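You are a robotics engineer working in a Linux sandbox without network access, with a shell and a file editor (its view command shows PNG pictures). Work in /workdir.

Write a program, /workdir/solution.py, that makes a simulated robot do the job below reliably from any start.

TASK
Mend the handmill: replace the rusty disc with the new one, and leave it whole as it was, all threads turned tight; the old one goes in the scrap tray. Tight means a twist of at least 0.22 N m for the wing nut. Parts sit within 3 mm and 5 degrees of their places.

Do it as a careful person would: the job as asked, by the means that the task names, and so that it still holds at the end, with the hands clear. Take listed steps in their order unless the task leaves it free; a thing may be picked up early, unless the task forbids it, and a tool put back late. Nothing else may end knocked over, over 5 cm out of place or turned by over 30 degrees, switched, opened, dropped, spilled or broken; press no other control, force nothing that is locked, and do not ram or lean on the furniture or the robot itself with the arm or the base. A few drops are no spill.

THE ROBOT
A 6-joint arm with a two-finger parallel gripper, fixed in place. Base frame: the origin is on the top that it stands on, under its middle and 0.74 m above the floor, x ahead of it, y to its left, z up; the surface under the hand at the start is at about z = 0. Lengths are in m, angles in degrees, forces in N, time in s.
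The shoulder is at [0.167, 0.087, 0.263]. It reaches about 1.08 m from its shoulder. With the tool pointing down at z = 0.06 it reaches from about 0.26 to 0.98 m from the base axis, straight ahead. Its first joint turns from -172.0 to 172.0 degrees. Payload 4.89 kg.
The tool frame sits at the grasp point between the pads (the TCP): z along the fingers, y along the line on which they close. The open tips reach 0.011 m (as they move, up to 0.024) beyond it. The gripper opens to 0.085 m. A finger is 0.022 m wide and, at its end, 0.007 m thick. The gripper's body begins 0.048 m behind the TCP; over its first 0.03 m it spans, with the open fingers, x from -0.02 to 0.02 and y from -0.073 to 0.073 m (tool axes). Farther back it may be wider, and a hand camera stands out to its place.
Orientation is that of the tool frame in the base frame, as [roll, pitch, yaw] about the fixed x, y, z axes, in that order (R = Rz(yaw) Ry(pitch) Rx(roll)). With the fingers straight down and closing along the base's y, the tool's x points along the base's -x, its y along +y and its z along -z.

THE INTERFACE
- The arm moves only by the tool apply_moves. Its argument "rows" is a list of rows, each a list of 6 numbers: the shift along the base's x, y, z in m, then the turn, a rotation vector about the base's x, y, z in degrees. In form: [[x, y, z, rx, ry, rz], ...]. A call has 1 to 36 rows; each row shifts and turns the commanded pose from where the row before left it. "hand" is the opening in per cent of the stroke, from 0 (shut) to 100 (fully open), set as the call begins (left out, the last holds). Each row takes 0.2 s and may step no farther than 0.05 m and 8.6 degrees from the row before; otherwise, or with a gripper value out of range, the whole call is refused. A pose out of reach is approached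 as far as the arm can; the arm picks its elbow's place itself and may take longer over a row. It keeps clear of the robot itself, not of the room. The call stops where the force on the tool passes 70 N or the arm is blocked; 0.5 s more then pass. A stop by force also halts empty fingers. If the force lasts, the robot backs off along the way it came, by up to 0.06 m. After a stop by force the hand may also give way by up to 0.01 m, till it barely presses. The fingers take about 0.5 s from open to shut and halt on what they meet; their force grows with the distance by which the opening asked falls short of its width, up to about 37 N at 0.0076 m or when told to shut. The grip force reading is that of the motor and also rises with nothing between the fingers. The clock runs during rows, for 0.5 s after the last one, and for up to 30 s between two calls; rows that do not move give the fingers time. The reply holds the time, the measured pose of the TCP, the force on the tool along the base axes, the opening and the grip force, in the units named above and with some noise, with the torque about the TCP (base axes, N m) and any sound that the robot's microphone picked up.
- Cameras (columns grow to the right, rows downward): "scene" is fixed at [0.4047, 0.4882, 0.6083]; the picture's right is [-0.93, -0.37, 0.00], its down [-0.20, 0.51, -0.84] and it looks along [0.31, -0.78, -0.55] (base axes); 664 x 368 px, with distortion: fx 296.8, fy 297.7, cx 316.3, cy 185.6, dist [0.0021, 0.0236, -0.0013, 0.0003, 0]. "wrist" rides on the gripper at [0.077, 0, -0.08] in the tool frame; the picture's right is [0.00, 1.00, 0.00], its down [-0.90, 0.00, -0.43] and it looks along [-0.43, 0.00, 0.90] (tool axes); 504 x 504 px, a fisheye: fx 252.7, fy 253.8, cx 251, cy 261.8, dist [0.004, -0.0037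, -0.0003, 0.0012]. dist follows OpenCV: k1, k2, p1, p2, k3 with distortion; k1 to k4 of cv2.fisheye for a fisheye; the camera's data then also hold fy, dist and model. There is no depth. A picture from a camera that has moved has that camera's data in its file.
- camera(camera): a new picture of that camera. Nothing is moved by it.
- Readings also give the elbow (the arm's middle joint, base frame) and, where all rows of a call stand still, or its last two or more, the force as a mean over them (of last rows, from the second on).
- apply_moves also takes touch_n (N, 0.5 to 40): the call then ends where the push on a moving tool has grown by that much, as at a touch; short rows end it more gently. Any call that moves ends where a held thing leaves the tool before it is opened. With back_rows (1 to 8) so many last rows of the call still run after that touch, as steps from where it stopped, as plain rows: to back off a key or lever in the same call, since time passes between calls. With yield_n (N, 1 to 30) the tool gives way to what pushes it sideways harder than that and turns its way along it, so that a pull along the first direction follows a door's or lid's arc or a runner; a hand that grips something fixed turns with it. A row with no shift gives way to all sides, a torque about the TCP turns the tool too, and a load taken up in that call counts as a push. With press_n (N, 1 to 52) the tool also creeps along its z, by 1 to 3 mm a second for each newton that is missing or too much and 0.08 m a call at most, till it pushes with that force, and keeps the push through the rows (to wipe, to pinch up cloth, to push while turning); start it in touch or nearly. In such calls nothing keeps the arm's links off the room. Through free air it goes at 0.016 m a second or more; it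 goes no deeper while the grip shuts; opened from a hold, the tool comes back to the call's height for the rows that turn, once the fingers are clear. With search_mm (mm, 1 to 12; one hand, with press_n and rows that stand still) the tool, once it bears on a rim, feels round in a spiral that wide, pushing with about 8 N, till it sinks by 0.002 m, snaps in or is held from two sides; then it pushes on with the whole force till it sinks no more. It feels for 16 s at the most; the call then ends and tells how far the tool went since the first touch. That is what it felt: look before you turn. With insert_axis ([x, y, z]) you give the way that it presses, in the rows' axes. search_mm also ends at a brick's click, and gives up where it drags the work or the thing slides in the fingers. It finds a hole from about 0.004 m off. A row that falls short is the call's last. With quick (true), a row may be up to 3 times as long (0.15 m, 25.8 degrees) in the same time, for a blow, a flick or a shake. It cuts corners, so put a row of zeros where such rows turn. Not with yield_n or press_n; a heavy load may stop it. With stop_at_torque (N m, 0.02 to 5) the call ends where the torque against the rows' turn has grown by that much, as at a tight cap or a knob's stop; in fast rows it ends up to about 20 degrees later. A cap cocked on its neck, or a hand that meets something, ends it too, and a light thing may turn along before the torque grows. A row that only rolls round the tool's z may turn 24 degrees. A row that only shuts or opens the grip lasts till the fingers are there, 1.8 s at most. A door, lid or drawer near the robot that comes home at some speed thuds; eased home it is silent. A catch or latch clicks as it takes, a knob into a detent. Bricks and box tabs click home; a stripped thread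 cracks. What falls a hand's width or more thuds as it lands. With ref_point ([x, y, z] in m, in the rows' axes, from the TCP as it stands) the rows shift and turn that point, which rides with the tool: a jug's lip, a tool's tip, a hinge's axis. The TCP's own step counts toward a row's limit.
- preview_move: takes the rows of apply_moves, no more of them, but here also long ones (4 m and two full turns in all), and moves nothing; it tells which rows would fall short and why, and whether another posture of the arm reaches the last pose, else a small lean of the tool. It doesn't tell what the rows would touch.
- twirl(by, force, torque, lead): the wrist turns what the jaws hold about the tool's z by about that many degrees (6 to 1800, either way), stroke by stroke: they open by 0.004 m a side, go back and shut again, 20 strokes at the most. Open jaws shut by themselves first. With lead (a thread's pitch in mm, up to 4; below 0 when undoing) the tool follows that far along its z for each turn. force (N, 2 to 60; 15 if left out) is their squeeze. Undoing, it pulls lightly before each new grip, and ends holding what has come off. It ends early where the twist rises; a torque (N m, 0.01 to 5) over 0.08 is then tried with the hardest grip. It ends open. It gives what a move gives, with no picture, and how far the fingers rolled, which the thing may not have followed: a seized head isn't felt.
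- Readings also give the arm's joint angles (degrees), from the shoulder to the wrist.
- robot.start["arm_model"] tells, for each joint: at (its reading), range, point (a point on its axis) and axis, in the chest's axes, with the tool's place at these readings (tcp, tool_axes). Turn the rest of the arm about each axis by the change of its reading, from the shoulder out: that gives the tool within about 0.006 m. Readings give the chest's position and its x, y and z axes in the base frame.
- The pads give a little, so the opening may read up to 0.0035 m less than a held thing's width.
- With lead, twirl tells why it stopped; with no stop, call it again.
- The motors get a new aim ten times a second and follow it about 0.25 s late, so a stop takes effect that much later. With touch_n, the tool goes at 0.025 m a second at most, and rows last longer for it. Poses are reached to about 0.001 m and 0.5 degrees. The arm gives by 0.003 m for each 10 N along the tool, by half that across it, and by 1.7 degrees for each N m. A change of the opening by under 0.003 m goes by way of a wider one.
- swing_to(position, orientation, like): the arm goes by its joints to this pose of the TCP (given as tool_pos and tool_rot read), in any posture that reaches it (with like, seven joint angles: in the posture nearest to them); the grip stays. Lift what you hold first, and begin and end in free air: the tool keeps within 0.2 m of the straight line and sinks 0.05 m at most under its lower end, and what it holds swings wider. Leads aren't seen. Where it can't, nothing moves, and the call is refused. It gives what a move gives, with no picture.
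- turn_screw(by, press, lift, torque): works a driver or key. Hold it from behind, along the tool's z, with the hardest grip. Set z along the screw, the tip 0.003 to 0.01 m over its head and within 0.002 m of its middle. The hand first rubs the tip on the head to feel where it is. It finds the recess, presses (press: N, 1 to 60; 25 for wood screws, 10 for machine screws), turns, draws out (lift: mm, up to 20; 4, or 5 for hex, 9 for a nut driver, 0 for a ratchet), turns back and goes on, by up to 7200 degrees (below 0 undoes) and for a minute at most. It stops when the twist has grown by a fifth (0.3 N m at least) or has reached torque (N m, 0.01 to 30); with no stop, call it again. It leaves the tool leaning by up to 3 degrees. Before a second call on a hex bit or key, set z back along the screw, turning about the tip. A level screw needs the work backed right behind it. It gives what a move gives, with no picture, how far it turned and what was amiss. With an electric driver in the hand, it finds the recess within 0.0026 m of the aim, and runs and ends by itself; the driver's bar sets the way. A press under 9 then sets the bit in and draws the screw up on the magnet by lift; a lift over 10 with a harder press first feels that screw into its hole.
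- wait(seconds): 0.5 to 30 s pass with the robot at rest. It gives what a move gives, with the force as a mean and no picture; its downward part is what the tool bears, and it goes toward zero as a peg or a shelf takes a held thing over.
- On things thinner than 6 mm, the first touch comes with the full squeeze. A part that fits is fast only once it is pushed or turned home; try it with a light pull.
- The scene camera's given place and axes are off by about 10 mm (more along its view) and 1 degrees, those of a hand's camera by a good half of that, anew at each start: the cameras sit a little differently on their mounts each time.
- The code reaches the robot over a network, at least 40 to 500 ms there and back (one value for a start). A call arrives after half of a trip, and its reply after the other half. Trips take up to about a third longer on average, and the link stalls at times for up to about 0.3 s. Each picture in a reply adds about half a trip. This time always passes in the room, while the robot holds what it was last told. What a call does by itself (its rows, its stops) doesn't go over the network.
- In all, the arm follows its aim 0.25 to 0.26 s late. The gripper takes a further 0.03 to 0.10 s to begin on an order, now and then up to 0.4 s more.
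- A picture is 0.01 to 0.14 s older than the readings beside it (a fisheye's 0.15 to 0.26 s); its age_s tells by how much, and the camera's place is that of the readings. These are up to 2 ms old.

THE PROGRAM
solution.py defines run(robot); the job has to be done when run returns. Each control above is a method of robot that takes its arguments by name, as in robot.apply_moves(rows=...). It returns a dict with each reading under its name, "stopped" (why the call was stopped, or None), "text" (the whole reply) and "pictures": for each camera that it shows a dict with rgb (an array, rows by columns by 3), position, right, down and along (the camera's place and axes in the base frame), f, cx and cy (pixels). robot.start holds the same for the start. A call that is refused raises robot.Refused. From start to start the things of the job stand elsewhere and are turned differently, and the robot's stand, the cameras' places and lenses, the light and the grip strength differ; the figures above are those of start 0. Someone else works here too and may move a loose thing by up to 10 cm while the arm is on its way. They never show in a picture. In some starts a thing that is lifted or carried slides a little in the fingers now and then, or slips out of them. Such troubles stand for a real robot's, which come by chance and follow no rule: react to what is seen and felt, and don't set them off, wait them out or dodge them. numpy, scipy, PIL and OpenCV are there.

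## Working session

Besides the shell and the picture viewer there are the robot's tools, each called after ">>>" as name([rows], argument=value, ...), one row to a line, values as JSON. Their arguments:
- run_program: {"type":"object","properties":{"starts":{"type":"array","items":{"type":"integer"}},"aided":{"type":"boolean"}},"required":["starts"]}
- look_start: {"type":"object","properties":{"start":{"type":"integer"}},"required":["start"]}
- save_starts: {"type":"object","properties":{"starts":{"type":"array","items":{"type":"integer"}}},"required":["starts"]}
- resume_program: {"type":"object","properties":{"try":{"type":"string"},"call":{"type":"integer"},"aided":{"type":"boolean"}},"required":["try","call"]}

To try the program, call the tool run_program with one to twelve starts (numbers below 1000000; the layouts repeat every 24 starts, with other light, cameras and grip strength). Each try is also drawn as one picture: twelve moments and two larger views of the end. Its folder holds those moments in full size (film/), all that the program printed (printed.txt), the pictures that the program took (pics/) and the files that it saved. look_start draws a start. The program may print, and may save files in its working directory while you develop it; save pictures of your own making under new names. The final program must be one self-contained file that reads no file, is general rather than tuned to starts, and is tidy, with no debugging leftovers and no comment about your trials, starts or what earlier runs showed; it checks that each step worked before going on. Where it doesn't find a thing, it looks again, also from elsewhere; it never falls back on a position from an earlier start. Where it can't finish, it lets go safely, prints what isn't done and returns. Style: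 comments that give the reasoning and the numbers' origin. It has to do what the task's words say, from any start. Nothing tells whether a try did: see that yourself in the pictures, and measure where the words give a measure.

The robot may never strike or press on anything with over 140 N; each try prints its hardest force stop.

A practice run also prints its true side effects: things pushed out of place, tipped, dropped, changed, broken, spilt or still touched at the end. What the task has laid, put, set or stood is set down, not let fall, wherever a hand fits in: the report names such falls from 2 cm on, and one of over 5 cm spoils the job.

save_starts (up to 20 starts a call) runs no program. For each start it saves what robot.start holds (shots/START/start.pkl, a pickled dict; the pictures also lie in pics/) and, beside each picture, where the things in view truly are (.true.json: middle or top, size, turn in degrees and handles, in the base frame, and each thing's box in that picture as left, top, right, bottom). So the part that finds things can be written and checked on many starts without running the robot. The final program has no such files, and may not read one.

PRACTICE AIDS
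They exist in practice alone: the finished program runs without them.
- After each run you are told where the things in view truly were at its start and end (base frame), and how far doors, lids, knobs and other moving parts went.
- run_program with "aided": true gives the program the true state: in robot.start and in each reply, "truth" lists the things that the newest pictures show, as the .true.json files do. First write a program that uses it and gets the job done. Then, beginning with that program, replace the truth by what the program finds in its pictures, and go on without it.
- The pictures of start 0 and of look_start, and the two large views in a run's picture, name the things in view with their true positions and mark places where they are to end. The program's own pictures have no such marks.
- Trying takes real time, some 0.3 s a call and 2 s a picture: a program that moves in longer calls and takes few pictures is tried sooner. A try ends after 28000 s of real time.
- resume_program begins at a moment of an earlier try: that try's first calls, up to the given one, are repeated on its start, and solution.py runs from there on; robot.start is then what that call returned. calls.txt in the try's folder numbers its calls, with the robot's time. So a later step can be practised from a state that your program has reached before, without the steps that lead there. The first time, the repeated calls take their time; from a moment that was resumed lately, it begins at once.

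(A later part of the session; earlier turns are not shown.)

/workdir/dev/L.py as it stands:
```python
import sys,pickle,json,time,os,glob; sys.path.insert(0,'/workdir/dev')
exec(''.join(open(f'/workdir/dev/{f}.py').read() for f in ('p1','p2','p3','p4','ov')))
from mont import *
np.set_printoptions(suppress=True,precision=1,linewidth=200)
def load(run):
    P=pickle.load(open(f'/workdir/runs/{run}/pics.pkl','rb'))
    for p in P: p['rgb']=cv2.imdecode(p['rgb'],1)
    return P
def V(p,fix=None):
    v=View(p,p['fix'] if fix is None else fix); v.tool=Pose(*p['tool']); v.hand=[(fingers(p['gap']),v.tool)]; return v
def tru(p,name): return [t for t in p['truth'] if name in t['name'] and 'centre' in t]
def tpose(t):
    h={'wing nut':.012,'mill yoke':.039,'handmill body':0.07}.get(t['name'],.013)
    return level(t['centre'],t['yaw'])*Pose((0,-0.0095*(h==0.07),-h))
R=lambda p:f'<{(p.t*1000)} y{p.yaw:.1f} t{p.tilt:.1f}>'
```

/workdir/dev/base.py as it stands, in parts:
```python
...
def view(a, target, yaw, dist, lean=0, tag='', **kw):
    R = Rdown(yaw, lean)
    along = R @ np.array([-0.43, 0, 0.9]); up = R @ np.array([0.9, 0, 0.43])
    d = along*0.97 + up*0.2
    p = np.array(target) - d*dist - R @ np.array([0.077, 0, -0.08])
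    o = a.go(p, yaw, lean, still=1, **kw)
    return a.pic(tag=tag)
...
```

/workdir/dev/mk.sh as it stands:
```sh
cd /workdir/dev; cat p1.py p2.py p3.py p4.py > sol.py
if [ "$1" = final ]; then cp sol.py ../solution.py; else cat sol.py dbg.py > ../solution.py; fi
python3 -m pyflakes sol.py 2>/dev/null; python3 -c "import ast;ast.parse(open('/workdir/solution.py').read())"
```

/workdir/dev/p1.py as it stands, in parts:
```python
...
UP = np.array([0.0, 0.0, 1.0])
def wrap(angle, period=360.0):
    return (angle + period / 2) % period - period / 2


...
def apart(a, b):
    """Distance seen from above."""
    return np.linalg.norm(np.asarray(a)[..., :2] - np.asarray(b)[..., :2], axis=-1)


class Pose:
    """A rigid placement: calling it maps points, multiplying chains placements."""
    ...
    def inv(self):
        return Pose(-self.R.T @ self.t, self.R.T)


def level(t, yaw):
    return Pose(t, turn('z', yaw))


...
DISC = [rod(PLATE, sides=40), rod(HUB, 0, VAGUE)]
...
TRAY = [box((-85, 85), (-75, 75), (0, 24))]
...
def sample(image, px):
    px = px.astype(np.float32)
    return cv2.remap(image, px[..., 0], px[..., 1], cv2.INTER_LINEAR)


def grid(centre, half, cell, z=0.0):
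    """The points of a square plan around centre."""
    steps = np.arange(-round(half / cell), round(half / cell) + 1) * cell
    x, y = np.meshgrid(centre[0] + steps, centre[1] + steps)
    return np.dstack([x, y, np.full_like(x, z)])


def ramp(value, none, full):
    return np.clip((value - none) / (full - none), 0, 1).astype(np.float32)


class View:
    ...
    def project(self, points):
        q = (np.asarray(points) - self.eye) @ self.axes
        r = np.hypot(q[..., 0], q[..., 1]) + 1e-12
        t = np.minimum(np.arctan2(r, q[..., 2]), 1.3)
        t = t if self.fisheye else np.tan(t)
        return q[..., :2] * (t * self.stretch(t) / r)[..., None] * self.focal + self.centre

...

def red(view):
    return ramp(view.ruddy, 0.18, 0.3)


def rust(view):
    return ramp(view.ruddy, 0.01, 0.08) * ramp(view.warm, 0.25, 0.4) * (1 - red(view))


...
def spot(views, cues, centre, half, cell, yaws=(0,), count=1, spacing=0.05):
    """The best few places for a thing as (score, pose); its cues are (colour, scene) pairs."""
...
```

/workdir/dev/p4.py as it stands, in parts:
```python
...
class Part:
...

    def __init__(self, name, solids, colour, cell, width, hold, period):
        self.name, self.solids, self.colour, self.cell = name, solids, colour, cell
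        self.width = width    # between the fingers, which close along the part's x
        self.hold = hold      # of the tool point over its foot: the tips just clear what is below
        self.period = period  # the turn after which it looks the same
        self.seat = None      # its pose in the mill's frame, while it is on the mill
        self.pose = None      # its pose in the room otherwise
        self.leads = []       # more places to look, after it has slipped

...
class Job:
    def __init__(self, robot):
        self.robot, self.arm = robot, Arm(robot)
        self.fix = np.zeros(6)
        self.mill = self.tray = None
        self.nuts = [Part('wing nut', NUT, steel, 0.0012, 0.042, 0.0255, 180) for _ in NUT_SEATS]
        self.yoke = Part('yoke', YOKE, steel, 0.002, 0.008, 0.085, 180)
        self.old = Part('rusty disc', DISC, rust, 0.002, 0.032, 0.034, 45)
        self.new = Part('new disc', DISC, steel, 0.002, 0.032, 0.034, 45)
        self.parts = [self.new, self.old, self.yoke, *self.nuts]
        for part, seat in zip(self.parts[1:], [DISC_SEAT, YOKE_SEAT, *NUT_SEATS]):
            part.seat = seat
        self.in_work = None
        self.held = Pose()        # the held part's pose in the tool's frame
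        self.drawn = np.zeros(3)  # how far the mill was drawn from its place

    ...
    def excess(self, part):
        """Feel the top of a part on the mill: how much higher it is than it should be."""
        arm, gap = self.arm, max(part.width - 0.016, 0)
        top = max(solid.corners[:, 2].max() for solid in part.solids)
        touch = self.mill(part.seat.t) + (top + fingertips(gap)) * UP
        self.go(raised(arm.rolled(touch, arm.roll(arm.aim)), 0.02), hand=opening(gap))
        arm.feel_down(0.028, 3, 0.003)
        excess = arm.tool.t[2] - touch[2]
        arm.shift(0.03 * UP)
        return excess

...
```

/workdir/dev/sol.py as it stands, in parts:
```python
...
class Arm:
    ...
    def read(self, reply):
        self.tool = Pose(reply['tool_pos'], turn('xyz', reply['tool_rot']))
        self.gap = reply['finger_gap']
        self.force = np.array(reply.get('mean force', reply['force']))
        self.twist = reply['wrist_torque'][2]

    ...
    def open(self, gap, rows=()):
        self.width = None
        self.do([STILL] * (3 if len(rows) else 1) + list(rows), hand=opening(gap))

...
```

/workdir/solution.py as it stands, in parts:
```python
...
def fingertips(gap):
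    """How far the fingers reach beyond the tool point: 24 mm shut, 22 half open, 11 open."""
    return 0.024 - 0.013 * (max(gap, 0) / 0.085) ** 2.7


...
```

```bash
cd /workdir; for s in 8 11; do echo "== $s"; grep -v '^  #' runs/022_start$s/log.txt | cut -c1-160 | sed -n '/take: rusty/,$p' | head -50; done; echo == 14;  grep -v '^  #' runs/022_start14/log.txt | cut -c1-160 | sed -n '/fit_part: new disc True/,$p' | grep -v '^    fit' | head -70
```

```text
== 8
339s take: rusty disc True
342s locate_tray:  
356s set_down: rusty disc True
361s locate_tray:  
366s make_out: <102.5 -291.4 18.9 y0.0 t0.0> 0.63
366s locate: rusty disc <102.5 -291.4 18.9 y0.0 t0.0> err [ 1.5 -0.4 14.9] yaw -15.0 truetilt 0
366s scrap: rusty disc False
370s make_out: <102.5 -291.4 33.9 y0.0 t0.0> 0.67
370s locate: rusty disc <102.5 -291.4 33.9 y0.0 t0.0> err [ 1.5 -0.4 29.9] yaw -15.0 truetilt 0
384s close_on: rusty disc False
384s take: rusty disc False
393s make_out: <102.5 -290.4 43.9 y0.0 t0.0> 0.68
393s locate: rusty disc <102.5 -290.4 43.9 y0.0 t0.0> err [ 1.5  0.6 39.9] yaw -15.0 truetilt 0
407s close_on: rusty disc False
407s take: rusty disc False
416s make_out: <102.5 -289.4 43.9 y0.0 t0.0> 0.68
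416s locate: rusty disc <102.5 -289.4 43.9 y0.0 t0.0> err [ 1.5  1.6 39.9] yaw -15.0 truetilt 0
431s close_on: rusty disc False
431s take: rusty disc False
440s make_out: <101.5 -289.4 43.9 y0.0 t0.0> 0.69
440s locate: rusty disc <101.5 -289.4 43.9 y0.0 t0.0> err [ 0.5  1.6 39.9] yaw -15.0 truetilt 0
454s close_on: rusty disc False
454s take: rusty disc False
463s make_out: <101.5 -289.4 43.9 y0.0 t0.0> 0.68
463s locate: rusty disc <101.5 -289.4 43.9 y0.0 t0.0> err [ 0.5  1.6 39.9] yaw -15.0 truetilt 0
478s close_on: rusty disc False
478s take: rusty disc False
478s move RAISED Stuck the rusty disc would not go where it should
481s withdraw:  
== 11
338s take: rusty disc True
341s locate_tray:  
348s set_down: rusty disc True
365s locate_tray:  
369s make_out: <674.3 232.6 4.0 y0.0 t0.0> 0.48
384s make_out: <673.6 231.8 20.0 y0.0 t0.0> 0.38
401s make_out: <674.9 232.6 10.0 y0.0 t0.0> 0.46
401s locate RAISED Stuck the rusty disc cannot be found
401s scrap RAISED Stuck the rusty disc cannot be found
401s move RAISED Stuck the rusty disc cannot be found
403s withdraw:  
== 14
378s fit_part: new disc True
378s move: new disc 
382s locate_mill: <258.3 -348.3 0.0 y-69.7 t0.0> err [-0.8  1.   0. ] 0.3
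390s make_out: <587.4 -320.5 0.1 y40.5 t0.0> 0.77
390s locate: yoke <587.4 -320.5 0.1 y40.5 t0.0> err [-0.6  0.5  0.1] yaw 0.5 truetilt 0
401s close_on: yoke True
403s take: yoke True
408s sits_well: yoke True held <0.3 -0.0 84.0 y90.0 t180.0> share 0.76 held:err [0.8 0.8 0.3] yaw 0.1 truetilt 0
415s sink:  3.498191343606627e-05
422s excess: yoke 0.0029000000000000137
422s fit_part: yoke False
425s locate_mill: <258.4 -348.4 0.0 y-69.8 t0.0> err [-0.6  0.9  0. ] 0.2
430s close_on: yoke True
433s take: yoke True
434s sits_well: yoke True held <0.8 0.0 88.9 y90.0 t180.0> share 0.75 held:err [0.8 0.5 0.5] yaw -0.1 truetilt 0
442s sink:  0.0006632138270865895
448s excess: yoke 0.0030000000000000027
448s fit_part: yoke False
451s locate_mill: <258.4 -349.0 0.0 y-69.8 t0.0> err [-0.7  0.2  0. ] 0.2
456s close_on: yoke True
459s take: yoke True
461s sits_well: yoke True held <-0.2 0.0 87.6 y90.0 t180.0> share 0.73 held:err [0.8 0.1 0.2] yaw -0.1 truetilt 0
468s sink:  0.0003519009833945763
475s excess: yoke 0.002799999999999969
475s fit_part: yoke False
477s locate_mill: <258.4 -348.7 0.0 y-70.0 t0.0> err [-0.6  0.6  0. ] 0.0
483s close_on: yoke True
486s take: yoke True
487s sits_well: yoke True held <0.7 0.0 87.2 y90.0 t180.0> share 0.78 held:err [-0.3  0.   0.8] yaw -0.3 truetilt 1
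494s sink:  0.0007055405808165105
501s excess: yoke 0.00269999999999998
501s fit_part: yoke False
504s locate_mill: <258.0 -348.5 0.0 y-69.8 t0.0> err [-1.1  0.8  0. ] 0.2
509s close_on: yoke True
512s take: yoke True
513s sits_well: yoke False held <-0.4 0.0 94.2 y90.0 t180.0> share 0.71 held:err [ 0.5 -0.   0.3] yaw 0.0 truetilt 0
513s fit_part: yoke False
513s sits_well: yoke False held <-0.4 0.0 94.2 y90.0 t180.0> share 0.74 held:err [ 0.5 -0.   0.3] yaw 0.0 truetilt 0
513s free_place: [448. -31.  10.]
523s set_down: yoke True
523s park: yoke True
529s locate_mill: <258.6 -348.3 0.0 y-69.9 t0.0> err [-0.5  1.   0. ] 0.1
535s make_out: <448.8 -30.1 10.0 y159.8 t0.0> 0.79
535s locate: yoke <448.8 -30.1 10.0 y159.8 t0.0> err [-0.2 -0.1  0. ] yaw -0.2 truetilt 0
540s close_on: yoke True
543s take RAISED Slipped 
544s lose: yoke 
544s move RAISED Stuck the yoke would not go where it should
547s withdraw:  
```

```bash
cd /workdir; cat dev/mont.py dev/ov.py | head -60; cat > /tmp/a.py <<'E'
exec(open('/workdir/dev/L.py').read())
ims=[]
for run in ('022_start11','022_start8','022_start2','022_start22'):
    P=load(run)
    idx=[i for i,p in enumerate(P) if 'scrap.locate' in p['tag'] and 'tray' not in p['tag']][:2]
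    print(run,idx,[P[i]['tag'] for i in idx])
    p=P[idx[0]]; v=V(p)
    g=lambda m:np.dstack([np.clip(m*255,0,255).astype('u1')]*3)
    ims+= [p['rgb'], g(rust(v)), g(red(v)), g(v.ruddy*2+0.2)]
rows=[np.hstack([cv2.resize(i[:380,60:440],(380,380)) for i in ims[k*4:k*4+4]]) for k in range(4)]
cv2.imwrite('/workdir/pics/rust_a.png',np.vstack(rows)[...,::-1])
E
python3 /tmp/a.py
```

```text
import pickle,numpy as np,cv2,sys
def mont(ims, cols, out='/tmp/a.png'):
    while len(ims)%cols: ims.append(np.zeros_like(ims[0]))
    cv2.imwrite(out,np.vstack([np.hstack(ims[i:i+cols]) for i in range(0,len(ims),cols)])[:,:,::-1])
def cr(p,x,y,w,s=400):
    im = p['rgb'] if isinstance(p,dict) else p
    M=np.array([[s/(2*w),0,s/2-x*s/(2*w)],[0,s/(2*w),s/2-y*s/(2*w)]])
    return cv2.warpAffine(im,M,(s,s),flags=cv2.INTER_CUBIC)
def overlay(v,parts,pose,others=(),size=500,pad=10):
    scene=[(s,pose*p) for s,p in parts]+list(others)+v.hand
    P,out=outline(v,scene,len(parts)); px=v.project(P); e,ok=edges(v,px,out,3)
    a=v.project(np.vstack([q(s.corners) for ss,q in scene[:len(parts)] for s in ss]))
    c=(a.min(0)+a.max(0))/2; w=(a.max(0)-a.min(0)).max()/2+pad; s=size/(2*w)
    im=cv2.warpAffine(v.picture['rgb'],np.array([[s,0,size/2-c[0]*s],[0,s,size/2-c[1]*s]]),(size,size),flags=cv2.INTER_CUBIC)
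    im=np.clip(255*(im/255.)**0.7,0,255).astype(np.uint8)
    for p,ee,o in zip(px,e,ok):
        q=((p-c)*s+size/2).round().astype(int)
        cv2.circle(im,tuple(map(int,q)),0,(255,0,255) if not o else (0,255,0) if abs(ee)<1 else (255,0,0) if ee<0 else (0,90,255),-1)
    return im
022_start11 [33, 34] ['scrap.locate.look_at.picture', 'scrap.locate.look_at.picture']
022_start8 [28, 29] ['scrap.locate.look_at.picture', 'scrap.locate.look_at.picture']
022_start2 [28, 29] ['scrap.locate.look_at.picture', 'scrap.locate.look_at.picture']
022_start22 [29, 30] ['scrap.locate.look_at.picture', 'scrap.locate.look_at.picture']
```

View /workdir/pics/rust_a.png

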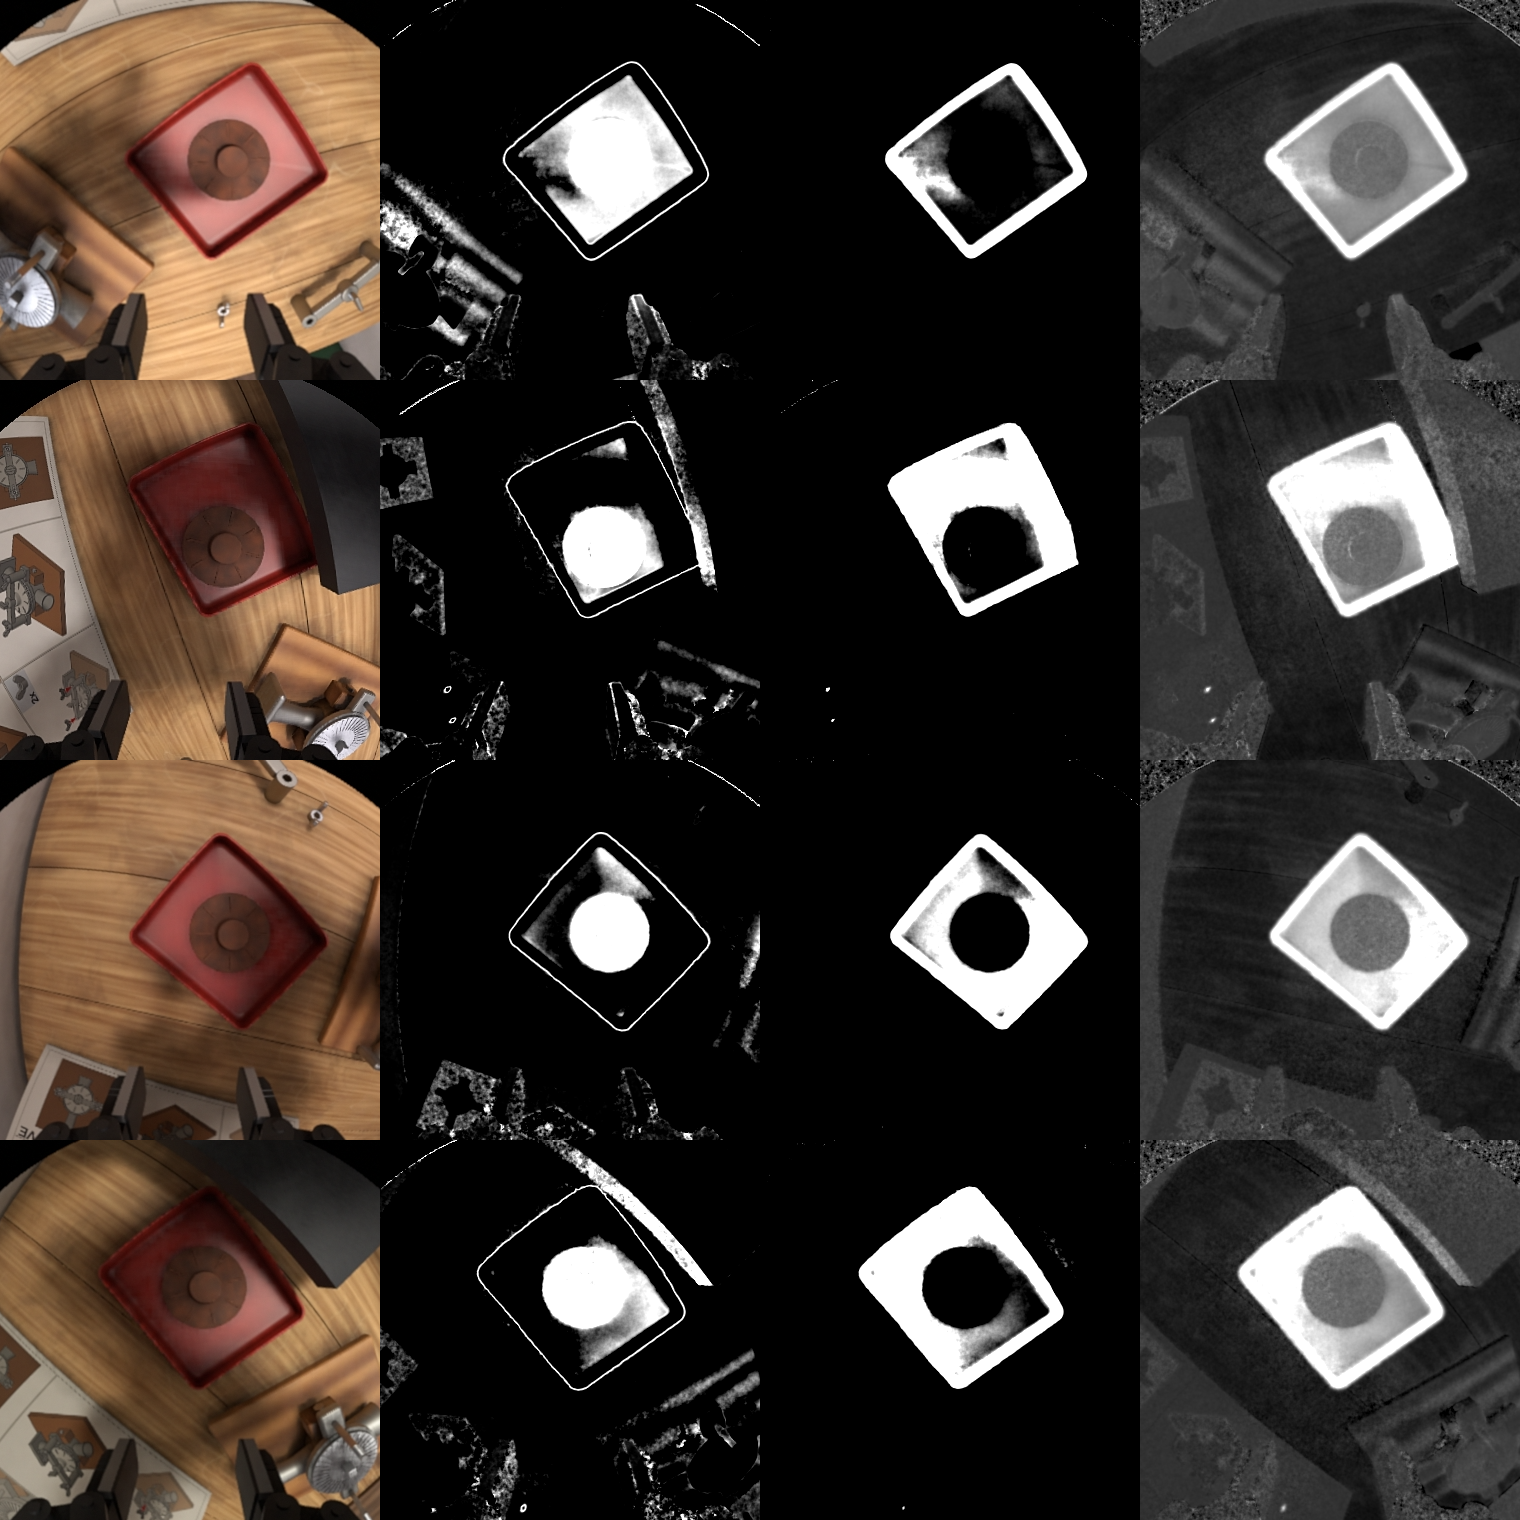

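```bash
cd /workdir; cat > /tmp/a.py <<'E'
exec(open('/workdir/dev/L.py').read())
np.set_printoptions(precision=2)
for run in sorted(glob.glob('runs/022_*')):
    P=load(run[5:])
    idx=[i for i,p in enumerate(P) if 'scrap.locate' in p['tag'] and 'tray' not in p['tag']][:2]
    D=[];T=[]
    for i in idx:
        p=P[i]; v=V(p); d=tru(p,'rusty')[0]; t=tru(p,'tray')[0]
        g=grid(t['centre'],0.08,0.002,0.006); q=level(t['centre'],t['yaw']).inv()(g)
        ins=(abs(q[...,0])<0.07)&(abs(q[...,1])<0.06); r=apart(g,d['centre'])
        px=v.project(g); w=sample(v.warm,px); ru=sample(v.ruddy,px)
        D.append(np.c_[w,][:0]) if 0 else None
        D.append(np.c_[w[r<0.04],ru[r<0.04]]); T.append(np.c_[w[ins&(r>0.052)],ru[ins&(r>0.052)]])
    D=np.vstack(D);T=np.vstack(T)
    pc=lambda x:np.percentile(x,[3,50,97])
    print(run[9:].ljust(8),'disc w',pc(D[:,0]),'r',pc(D[:,1]),'q',pc(D[:,1]/D[:,0]),'| tray w',pc(T[:,0]),'r',pc(T[:,1]),'q',pc(T[:,1]/T[:,0]))
E
python3 /tmp/a.py
```

```text
start0   disc w [0.66 0.77 0.98] r [0.09 0.11 0.15] q [0.11 0.14 0.19] | tray w [0.57 0.91 1.58] r [0.21 0.36 0.57] q [0.33 0.39 0.42]
start10  disc w [0.64 0.77 0.99] r [0.09 0.11 0.15] q [0.11 0.15 0.18] | tray w [0.51 1.01 1.3 ] r [0.18 0.39 0.47] q [0.33 0.37 0.4 ]
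start11  disc w [0.56 0.69 0.88] r [0.1  0.12 0.16] q [0.14 0.18 0.21] | tray w [0.43 0.6  1.13] r [0.17 0.25 0.46] q [0.38 0.41 0.44]
start14  disc w [0.44 0.57 0.74] r [0.1  0.11 0.15] q [0.16 0.21 0.26] | tray w [0.39 0.72 1.25] r [0.19 0.34 0.53] q [0.42 0.47 0.5 ]
start17  disc w [0.61 0.79 0.97] r [0.09 0.13 0.17] q [0.12 0.16 0.21] | tray w [0.46 0.92 1.42] r [0.19 0.38 0.55] q [0.35 0.41 0.44]
start2   disc w [0.62 0.73 0.84] r [0.09 0.11 0.13] q [0.13 0.16 0.19] | tray w [0.55 0.73 1.21] r [0.19 0.29 0.47] q [0.33 0.38 0.44]
start22  disc w [0.61 0.75 0.96] r [0.09 0.11 0.15] q [0.11 0.15 0.19] | tray w [0.47 1.07 1.38] r [0.18 0.41 0.52] q [0.35 0.39 0.43]
start3   disc w [0.54 0.64 0.76] r [0.1  0.11 0.13] q [0.15 0.18 0.22] | tray w [0.44 0.6  0.89] r [0.18 0.26 0.38] q [0.4  0.42 0.46]
start5   disc w [0.6  0.73 0.95] r [0.09 0.12 0.16] q [0.12 0.16 0.22] | tray w [0.53 0.85 1.29] r [0.23 0.36 0.5 ] q [0.37 0.43 0.46]
start6   disc w [0.61 0.73 0.9 ] r [0.09 0.13 0.17] q [0.13 0.18 0.23] | tray w [0.46 0.72 1.18] r [0.19 0.31 0.49] q [0.39 0.43 0.47]
start7   disc w [0.56 0.67 0.79] r [0.1  0.11 0.13] q [0.14 0.17 0.2 ] | tray w [0.46 0.76 1.08] r [0.19 0.32 0.44] q [0.4  0.42 0.44]
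start8   disc w [0.56 0.69 0.86] r [0.1  0.12 0.17] q [0.14 0.18 0.23] | tray w [0.46 1.   1.29] r [0.2  0.42 0.52] q [0.39 0.42 0.46]
```

```bash
cd /workdir; python3 - <<'E'
import re
s=open('dev/p1.py').read()
s=s.replace("""def red(view):
    return ramp(view.ruddy, 0.18, 0.3)
""","""def red(view):
    \"\"\"The tray's gloss pales its colour but leaves this ratio near 0.4; that of rust is near 0.17.\"\"\"
    return ramp(view.ruddy / np.clip(view.warm, 0.5, 0.85), 0.26, 0.33)
""")
open('dev/p1.py','w').write(s)
E
cat > /tmp/a.py <<'E'
exec(open('/workdir/dev/L.py').read())
np.set_printoptions(precision=2)
for run in sorted(glob.glob('runs/022_*')):
    P=load(run[5:])
    idx=[i for i,p in enumerate(P) if 'scrap.locate' in p['tag'] and 'tray' not in p['tag']][:2]
    vs=[V(P[i]) for i in idx]; d=tru(P[idx[0]],'rusty')[0]
    found=[spot(vs,[(rust,[(DISC,Pose())])],np.r_[d['centre'][:2],dz],0.012,0.001)[0] for dz in (0,0.005,0.01,0.015,0.02)]
    sc,po=max(found,key=lambda x:x[0])
    out=f"{run[9:]:8} {np.array([f[0] for f in found])} {(po.t-d['centre']+0.013*UP)*1e3}"
    for i in [i for i,p in enumerate(P) if 'locate_tray' in p['tag']][:3]:
        t=tru(P[i],'tray')
        if not t: continue
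        t=t[0]
        sc,po=spot([V(P[i])], [(red, [(TRAY, Pose())])], np.r_[t['centre'][:2],0], 0.2, 0.003, range(0, 180, 5))[0]
        out+=f" | {sc:.2f} {(po.t[:2]-t['centre'][:2])*1e3} {wrap(po.yaw-t['yaw'],180):.0f}"
    print(out)
E
python3 /tmp/a.py
```

```text
start0   [0.86 0.98 0.94 0.89 0.85] [0. 1. 1.] | 0.94 [0. 3.] -1 | 0.72 [0. 0.] -1
start10  [0.91 0.97 0.95 0.92 0.88] [0. 0. 1.] | 0.92 [0. 0.] 0 | 0.69 [ 0. -3.] 0 | 0.68 [0. 0.] 0
start11  [0.86 0.92 0.91 0.89 0.86] [0. 1. 1.] | 0.90 [0. 0.] -2 | 0.73 [0. 0.] -2 | 0.72 [0. 0.] -2
start14  [0.91 0.93 0.89 0.85 0.81] [0. 0. 1.] | 0.86 [0. 3.] -2 | 0.74 [0. 0.] -2
start17  [0.95 0.97 0.94 0.9  0.87] [0. 1. 1.] | 0.90 [0. 0.] 1 | 0.71 [0. 0.] 1
start2   [0.91 0.96 0.94 0.91 0.87] [0. 0. 1.] | 0.91 [0. 0.] 2 | 0.73 [0. 0.] 2
start22  [0.96 0.96 0.93 0.9  0.86] [1. 0. 1.] | 0.94 [0. 0.] -1 | 0.93 [ 0. -3.] -1 | 0.73 [3. 0.] -1
start3   [0.94 0.95 0.9  0.86 0.81] [ 0. -1.  1.] | 0.92 [0. 0.] 1 | 0.93 [0. 0.] 1 | 0.85 [3. 3.] 1
start5   [0.91 0.98 0.93 0.88 0.84] [-1.  0.  1.] | 0.95 [0. 0.] -1 | 0.74 [0. 0.] -1
start6   [0.95 0.96 0.91 0.86 0.82] [0. 0. 1.] | 0.90 [3. 0.] -1 | 0.71 [3. 0.] -1 | 0.70 [3. 0.] -1
start7   [0.94 0.95 0.9  0.86 0.81] [0. 0. 1.] | 0.92 [0. 0.] 0 | 0.73 [0. 0.] 0
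start8   [0.9  0.92 0.91 0.89 0.86] [1. 0. 1.] | 0.93 [0. 0.] 0 | 0.71 [0. 3.] 0
```

```bash
cd /workdir; python3 - <<'E'
s=open('dev/p4.py').read()
s=s.replace("""    def __init__(self, name, solids, colour, cell, width, hold, period):
        self.name, self.solids, self.colour, self.cell = name, solids, colour, cell
""","""    def __init__(self, name, solids, colour, cell, height, width, hold, period):
        self.name, self.solids, self.colour, self.height = name, solids, colour, height
        self.cell = cell      # of the plan on which it is looked for
""")
s=s.replace("NUT, steel, 0.0012, 0.042,","NUT, steel, 0.0012, 0.024, 0.042,")
s=s.replace("YOKE, steel, 0.002, 0.008,","YOKE, steel, 0.002, 0.078, 0.008,")
s=s.replace("DISC, rust, 0.002, 0.032,","DISC, rust, 0.002, 0.026, 0.032,")
s=s.replace("DISC, steel, 0.002, 0.032,","DISC, steel, 0.002, 0.026, 0.032,")
s=s.replace("""        top = max(solid.corners[:, 2].max() for solid in part.solids)
        touch = self.mill(part.seat.t) + (top + fingertips(gap)) * UP""","""        touch = self.mill(part.seat.t) + (part.height + fingertips(gap)) * UP""")
open('dev/p4.py','w').write(s)
E
sh dev/mk.sh; grep -n "Part(" solution.py
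```

```text
665:        self.nuts = [Part('wing nut', NUT, steel, 0.0012, 0.024, 0.042, 0.0255, 180) for _ in NUT_SEATS]
666:        self.yoke = Part('yoke', YOKE, steel, 0.002, 0.078, 0.008, 0.085, 180)
667:        self.old = Part('rusty disc', DISC, rust, 0.002, 0.026, 0.032, 0.034, 45)
668:        self.new = Part('new disc', DISC, steel, 0.002, 0.026, 0.032, 0.034, 45)
```

>>> run_program(starts=[1,4,9,12,13,15,18,19,20,21,23,0], aided=true)

```text
start 1: the program ran to its end; ended at 833 s after 527 calls; force stops 0; side effects: none; picture: runs/023_start1/film.png
truly, at the start (base frame, m): handmill body middle [0.446, -0.07, 0.07], turned -76.0 degrees; new disc middle [0.297, 0.171, 0.023], turned 9.0 degrees; mill yoke middle [0.436, -0.072, 0.117], turned -76.0 degrees; wing nut middle [0.421, -0.01, 0.14], turned -76.0 degrees; wing nut middle [0.451, -0.134, 0.14], turned -76.0 degrees; rusty disc middle [0.436, -0.072, 0.099], turned -76.0 degrees; scrap tray top [0.624, -0.293, 0.004], turned -63.0 degrees; scrap tray middle [0.624, -0.293, 0.014], turned -63.0 degrees
truly, at the end (base frame, m): handmill body middle [0.445, -0.069, 0.07], turned -77.0 degrees; new disc middle [0.435, -0.072, 0.099], turned 13.0 degrees; mill yoke middle [0.435, -0.07, 0.117], turned -77.0 degrees; wing nut middle [0.421, -0.009, 0.14], turned -165.0 degrees; wing nut middle [0.45, -0.133, 0.14], turned 179.0 degrees; rusty disc middle [0.625, -0.29, 0.017], turned -78.0 degrees; scrap tray top [0.624, -0.293, 0.004], turned -63.0 degrees; scrap tray middle [0.624, -0.293, 0.014], turned -63.0 degrees; mill leaflet middle [0.794, -0.006, 0.133], turned -45.0 degrees
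The mill is mended.
t 832.5 calls 527

start 4: the program ran to its end; ended at 753 s after 427 calls; force stops 0; side effects: none; picture: runs/023_start4/film.png
truly, at the start (base frame, m): handmill body middle [0.406, 0.01, 0.07], turned -43.0 degrees; new disc middle [0.322, 0.319, 0.023], turned 118.0 degrees; mill yoke middle [0.399, 0.003, 0.117], turned -43.0 degrees; wing nut middle [0.352, 0.046, 0.14], turned -43.0 degrees; wing nut middle [0.445, -0.041, 0.14], turned -43.0 degrees; rusty disc middle [0.399, 0.003, 0.099], turned -43.0 degrees; scrap tray top [0.571, -0.211, 0.004], turned -17.0 degrees; scrap tray middle [0.571, -0.211, 0.014], turned -17.0 degrees
truly, at the end (base frame, m): handmill body middle [0.406, 0.01, 0.07], turned -43.0 degrees; new disc middle [0.4, 0.003, 0.099], turned 47.0 degrees; mill yoke middle [0.4, 0.003, 0.117], turned -43.0 degrees; wing nut middle [0.352, 0.046, 0.14], turned -160.0 degrees; wing nut middle [0.446, -0.041, 0.14], turned -166.0 degrees; rusty disc middle [0.57, -0.213, 0.017], turned -30.0 degrees; scrap tray top [0.571, -0.211, 0.004], turned -17.0 degrees; scrap tray middle [0.571, -0.211, 0.014], turned -17.0 degrees; mill leaflet middle [0.823, -0.091, 0.133], turned -43.0 degrees
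The mill is mended.
t 753.0 calls 427

start 9: the program ran to its end; ended at 697 s after 425 calls; force stops 0; side effects: none; picture: runs/023_start9/film.png
truly, at the start (base frame, m): handmill body middle [0.445, -0.071, 0.07], turned -10.0 degrees; new disc middle [0.283, 0.257, 0.023], turned 15.0 degrees; mill yoke middle [0.443, -0.081, 0.117], turned -10.0 degrees; wing nut middle [0.38, -0.069, 0.14], turned -10.0 degrees; wing nut middle [0.506, -0.092, 0.14], turned -10.0 degrees; rusty disc middle [0.443, -0.081, 0.099], turned -10.0 degrees; scrap tray top [0.643, -0.26, 0.004], turned -44.0 degrees; scrap tray middle [0.643, -0.26, 0.014], turned -44.0 degrees
truly, at the end (base frame, m): handmill body middle [0.445, -0.07, 0.07], turned -10.0 degrees; new disc middle [0.442, -0.08, 0.099], turned -101.0 degrees; mill yoke middle [0.443, -0.08, 0.117], turned -11.0 degrees; wing nut middle [0.38, -0.069, 0.14], turned 4.0 degrees; wing nut middle [0.506, -0.092, 0.14], turned -178.0 degrees; rusty disc middle [0.643, -0.258, 0.017], turned 0.0 degrees; scrap tray top [0.643, -0.26, 0.004], turned -44.0 degrees; mill leaflet middle [0.853, -0.066, 0.133], turned -41.0 degrees; scrap tray middle [0.643, -0.26, 0.014], turned -44.0 degrees
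The mill is mended.
t 697.0 calls 425

start 12: the program ran to its end; ended at 52 s after 35 calls; force stops 0; side effects: none; picture: runs/023_start12/film.png
truly, at the start (base frame, m): handmill body middle [0.492, -0.132, 0.07], turned -74.0 degrees; new disc middle [0.438, 0.155, 0.023], turned -139.0 degrees; mill yoke middle [0.483, -0.135, 0.117], turned -74.0 degrees; wing nut middle [0.465, -0.074, 0.14], turned -74.0 degrees; wing nut middle [0.501, -0.196, 0.14], turned -74.0 degrees; rusty disc middle [0.483, -0.135, 0.099], turned -74.0 degrees; scrap tray top [0.715, -0.304, 0.004], turned -35.0 degrees
truly, at the end (base frame, m): handmill body middle [0.492, -0.132, 0.07], turned -74.0 degrees; new disc middle [0.438, 0.155, 0.023], turned -139.0 degrees; mill yoke middle [0.483, -0.135, 0.117], turned -74.0 degrees; wing nut middle [0.465, -0.074, 0.14], turned -74.0 degrees; wing nut middle [0.501, -0.196, 0.14], turned -74.0 degrees; rusty disc middle [0.483, -0.135, 0.099], turned -74.0 degrees; scrap tray top [0.715, -0.304, 0.004], turned -35.0 degrees; mill parts board middle [0.365, 0.191, 0.005], turned -36.0 degrees; mill leaflet middle [0.881, -0.088, 0.133], turned -54.0 degrees
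Stopped, as something is in the way of the arm. Not done: find the things, make room for the hand, take a wing nut off, take a wing nut off, take the yoke off, scrap the rusty disc, fit the new disc, put the yoke back, screw a wing nut tight, screw a wing nut tight, leave the mill whole in its place.
t 52.1 calls 35

start 13: the program ran to its end; ended at 845 s after 428 calls; force stops 0; side effects: none; picture: runs/023_start13/film.png
truly, at the start (base frame, m): handmill body middle [0.507, -0.167, 0.07], turned -52.0 degrees; new disc middle [0.504, 0.086, 0.013], turned -136.0 degrees; mill yoke middle [0.499, -0.173, 0.117], turned -52.0 degrees; wing nut middle [0.46, -0.123, 0.14], turned -52.0 degrees; wing nut middle [0.539, -0.224, 0.14], turned -52.0 degrees; rusty disc middle [0.499, -0.173, 0.099], turned -52.0 degrees; scrap tray top [0.658, -0.372, 0.004], turned -31.0 degrees; scrap tray middle [0.658, -0.372, 0.014], turned -31.0 degrees
truly, at the end (base frame, m): handmill body middle [0.507, -0.167, 0.07], turned -51.0 degrees; new disc middle [0.499, -0.173, 0.099], turned -142.0 degrees; mill yoke middle [0.5, -0.174, 0.117], turned -52.0 degrees; wing nut middle [0.459, -0.123, 0.14], turned 3.0 degrees; wing nut middle [0.539, -0.223, 0.14], turned -178.0 degrees; rusty disc middle [0.658, -0.37, 0.017], turned -60.0 degrees; scrap tray top [0.658, -0.372, 0.004], turned -31.0 degrees; scrap tray middle [0.658, -0.372, 0.014], turned -31.0 degrees; mill leaflet middle [0.87, -0.113, 0.133], turned -36.0 degrees
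The mill is mended.
t 844.3 calls 428

start 15: the program ran to its end; ended at 758 s after 432 calls; force stops 0; side effects: none; picture: runs/023_start15/film.png
truly, at the start (base frame, m): handmill body middle [0.349, -0.082, 0.07], turned -135.0 degrees; new disc middle [0.566, -0.002, 0.013], turned 45.0 degrees; mill yoke middle [0.342, -0.075, 0.117], turned -135.0 degrees; wing nut middle [0.387, -0.03, 0.14], turned -135.0 degrees; wing nut middle [0.297, -0.121, 0.14], turned -135.0 degrees; rusty disc middle [0.342, -0.075, 0.099], turned -135.0 degrees; scrap tray top [0.21, -0.269, 0.004], turned -155.0 degrees; mill leaflet middle [0.442, -0.358, 0.133], turned -132.0 degrees; scrap tray middle [0.21, -0.269, 0.014], turned -155.0 degrees
truly, at the end (base frame, m): handmill body middle [0.348, -0.081, 0.07], turned -135.0 degrees; new disc middle [0.341, -0.074, 0.099], turned -45.0 degrees; mill yoke middle [0.342, -0.074, 0.117], turned -135.0 degrees; wing nut middle [0.386, -0.029, 0.14], turned 12.0 degrees; wing nut middle [0.295, -0.119, 0.14], turned 161.0 degrees; rusty disc middle [0.212, -0.27, 0.017], turned 180.0 degrees; scrap tray top [0.21, -0.269, 0.004], turned -155.0 degrees; mill leaflet middle [0.442, -0.358, 0.133], turned -132.0 degrees; scrap tray middle [0.21, -0.269, 0.014], turned -155.0 degrees
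The mill is mended.
t 757.6 calls 432

start 18: the program ran to its end; ended at 793 s after 428 calls; force stops 0; side effects: none; picture: runs/023_start18/film.png
truly, at the start (base frame, m): handmill body middle [0.424, -0.317, 0.07], turned 180.0 degrees; new disc middle [0.668, -0.338, 0.023], turned 36.0 degrees; mill yoke middle [0.424, -0.307, 0.117], turned 180.0 degrees; wing nut middle [0.488, -0.307, 0.14], turned 180.0 degrees; wing nut middle [0.36, -0.307, 0.14], turned 180.0 degrees; rusty disc middle [0.424, -0.307, 0.099], turned 180.0 degrees; scrap tray top [0.146, -0.286, 0.004], turned -145.0 degrees
truly, at the end (base frame, m): handmill body middle [0.424, -0.316, 0.07], turned 180.0 degrees; new disc middle [0.424, -0.306, 0.099], turned 0.0 degrees; mill yoke middle [0.423, -0.307, 0.117], turned 180.0 degrees; wing nut middle [0.488, -0.306, 0.14], turned 171.0 degrees; wing nut middle [0.36, -0.306, 0.14], turned 154.0 degrees; rusty disc middle [0.148, -0.288, 0.017], turned 90.0 degrees; scrap tray top [0.146, -0.286, 0.004], turned -145.0 degrees; scrap tray middle [0.146, -0.286, 0.014], turned -145.0 degrees; mill leaflet middle [0.048, -0.555, 0.133], turned 172.0 degrees
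The mill is mended.
t 792.9 calls 428

start 19: the program ran to its end; ended at 739 s after 424 calls; force stops 0; side effects: none; picture: runs/023_start19/film.png
truly, at the start (base frame, m): handmill body middle [0.377, -0.199, 0.07], turned 166.0 degrees; new disc middle [0.647, -0.35, 0.023], turned 99.0 degrees; mill yoke middle [0.38, -0.19, 0.117], turned 166.0 degrees; wing nut middle [0.442, -0.206, 0.14], turned 166.0 degrees; wing nut middle [0.318, -0.174, 0.14], turned 166.0 degrees; rusty disc middle [0.38, -0.19, 0.099], turned 166.0 degrees; scrap tray top [0.126, -0.281, 0.004], turned 175.0 degrees; scrap tray middle [0.126, -0.281, 0.014], turned 175.0 degrees
truly, at the end (base frame, m): handmill body middle [0.377, -0.199, 0.07], turned 165.0 degrees; new disc middle [0.38, -0.19, 0.099], turned 76.0 degrees; mill yoke middle [0.381, -0.189, 0.117], turned 165.0 degrees; wing nut middle [0.441, -0.205, 0.14], turned -8.0 degrees; wing nut middle [0.318, -0.173, 0.14], turned -16.0 degrees; rusty disc middle [0.124, -0.283, 0.017], turned -90.0 degrees; scrap tray top [0.126, -0.281, 0.004], turned 175.0 degrees; scrap tray middle [0.126, -0.281, 0.014], turned 175.0 degrees; mill leaflet middle [0.07, -0.538, 0.133], turned 164.0 degrees
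The mill is mended.
t 738.8 calls 424

start 20: the program ran to its end; ended at 766 s after 426 calls; force stops 0; side effects: none; picture: runs/023_start20/film.png
truly, at the start (base frame, m): handmill body middle [0.39, -0.192, 0.07], turned -177.0 degrees; new disc middle [0.611, -0.199, 0.023], turned 10.0 degrees; mill yoke middle [0.389, -0.182, 0.117], turned -177.0 degrees; wing nut middle [0.453, -0.179, 0.14], turned -177.0 degrees; wing nut middle [0.325, -0.185, 0.14], turned -177.0 degrees; rusty disc middle [0.389, -0.182, 0.099], turned -177.0 degrees; scrap tray top [0.159, -0.302, 0.004], turned -162.0 degrees; mill parts board middle [0.684, -0.217, 0.005], turned -177.0 degrees; scrap tray middle [0.159, -0.302, 0.014], turned -162.0 degrees
truly, at the end (base frame, m): handmill body middle [0.39, -0.191, 0.07], turned -177.0 degrees; new disc middle [0.389, -0.181, 0.099], turned 3.0 degrees; mill yoke middle [0.389, -0.181, 0.117], turned -177.0 degrees; wing nut middle [0.453, -0.178, 0.14], turned -4.0 degrees; wing nut middle [0.325, -0.184, 0.14], turned -19.0 degrees; rusty disc middle [0.158, -0.302, 0.017], turned 150.0 degrees; scrap tray top [0.159, -0.302, 0.004], turned -162.0 degrees; scrap tray middle [0.159, -0.302, 0.014], turned -162.0 degrees; mill leaflet middle [0.129, -0.532, 0.133], turned -175.0 degrees
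The mill is mended.
t 766.2 calls 426

start 21: the program ran to its end; ended at 49 s after 35 calls; force stops 0; side effects: none; picture: runs/023_start21/film.png
truly, at the start (base frame, m): handmill body middle [0.478, -0.142, 0.07], turned -80.0 degrees; new disc middle [0.437, 0.183, 0.023], turned 99.0 degrees; mill yoke middle [0.468, -0.144, 0.117], turned -80.0 degrees; wing nut middle [0.457, -0.081, 0.14], turned -80.0 degrees; wing nut middle [0.479, -0.207, 0.14], turned -80.0 degrees; rusty disc middle [0.468, -0.144, 0.099], turned -80.0 degrees; scrap tray top [0.722, -0.327, 0.004], turned -52.0 degrees; mill parts board middle [0.301, 0.14, 0.005], turned -34.0 degrees
truly, at the end (base frame, m): handmill body middle [0.478, -0.142, 0.07], turned -80.0 degrees; new disc middle [0.437, 0.183, 0.023], turned 99.0 degrees; mill yoke middle [0.468, -0.144, 0.117], turned -80.0 degrees; wing nut middle [0.457, -0.081, 0.14], turned -80.0 degrees; wing nut middle [0.479, -0.207, 0.14], turned -80.0 degrees; rusty disc middle [0.468, -0.144, 0.099], turned -80.0 degrees; scrap tray top [0.722, -0.327, 0.004], turned -52.0 degrees; mill parts board middle [0.301, 0.14, 0.005], turned -34.0 degrees; mill leaflet middle [0.885, -0.098, 0.133], turned -37.0 degrees
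Stopped, as something is in the way of the arm. Not done: find the things, make room for the hand, take a wing nut off, take a wing nut off, take the yoke off, scrap the rusty disc, fit the new disc, put the yoke back, screw a wing nut tight, screw a wing nut tight, leave the mill whole in its place.
t 49.4 calls 35

start 23: the program ran to its end; ended at 752 s after 446 calls; force stops 0; side effects: none; picture: runs/023_start23/film.png
truly, at the start (base frame, m): handmill body middle [0.361, -0.265, 0.07], turned -162.0 degrees; new disc middle [0.696, -0.359, 0.023], turned -85.0 degrees; mill yoke middle [0.358, -0.255, 0.117], turned -162.0 degrees; wing nut middle [0.419, -0.235, 0.14], turned -162.0 degrees; wing nut middle [0.297, -0.275, 0.14], turned -162.0 degrees; rusty disc middle [0.358, -0.255, 0.099], turned -162.0 degrees; scrap tray top [0.116, -0.286, 0.004], turned 177.0 degrees
truly, at the end (base frame, m): handmill body middle [0.361, -0.264, 0.07], turned -162.0 degrees; new disc middle [0.358, -0.255, 0.099], turned -72.0 degrees; mill yoke middle [0.358, -0.255, 0.117], turned -162.0 degrees; wing nut middle [0.419, -0.235, 0.14], turned 168.0 degrees; wing nut middle [0.297, -0.274, 0.14], turned 150.0 degrees; rusty disc middle [0.116, -0.288, 0.017], turned 77.0 degrees; scrap tray top [0.116, -0.286, 0.004], turned 177.0 degrees; mill leaflet middle [0.161, -0.55, 0.133], turned 179.0 degrees; scrap tray middle [0.116, -0.286, 0.014], turned 177.0 degrees
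The mill is mended.
t 751.6 calls 446

start 0: the program ran to its end; ended at 826 s after 473 calls; force stops 0; side effects: none; picture: runs/023_start0/film.png
truly, at the start (base frame, m): handmill body middle [0.326, -0.073, 0.07], turned -172.0 degrees; new disc middle [0.732, 0.078, 0.023], turned 100.0 degrees; mill yoke middle [0.325, -0.064, 0.117], turned -172.0 degrees; wing nut middle [0.388, -0.054, 0.14], turned -172.0 degrees; wing nut middle [0.261, -0.073, 0.14], turned -172.0 degrees; rusty disc middle [0.325, -0.064, 0.099], turned -172.0 degrees; scrap tray top [0.109, -0.283, 0.004], turned -164.0 degrees; mill leaflet middle [0.314, -0.506, 0.133], turned -136.0 degrees
truly, at the end (base frame, m): handmill body middle [0.322, -0.07, 0.07], turned -172.0 degrees; new disc middle [0.321, -0.06, 0.099], turned 8.0 degrees; mill yoke middle [0.321, -0.061, 0.117], turned -172.0 degrees; wing nut middle [0.384, -0.051, 0.14], turned -169.0 degrees; wing nut middle [0.257, -0.069, 0.14], turned -8.0 degrees; rusty disc middle [0.108, -0.283, 0.017], turned 150.0 degrees; scrap tray top [0.109, -0.283, 0.004], turned -164.0 degrees; mill leaflet middle [0.314, -0.506, 0.133], turned -136.0 degrees; scrap tray middle [0.109, -0.283, 0.014], turned -164.0 degrees
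The mill is mended.
t 825.7 calls 473
```

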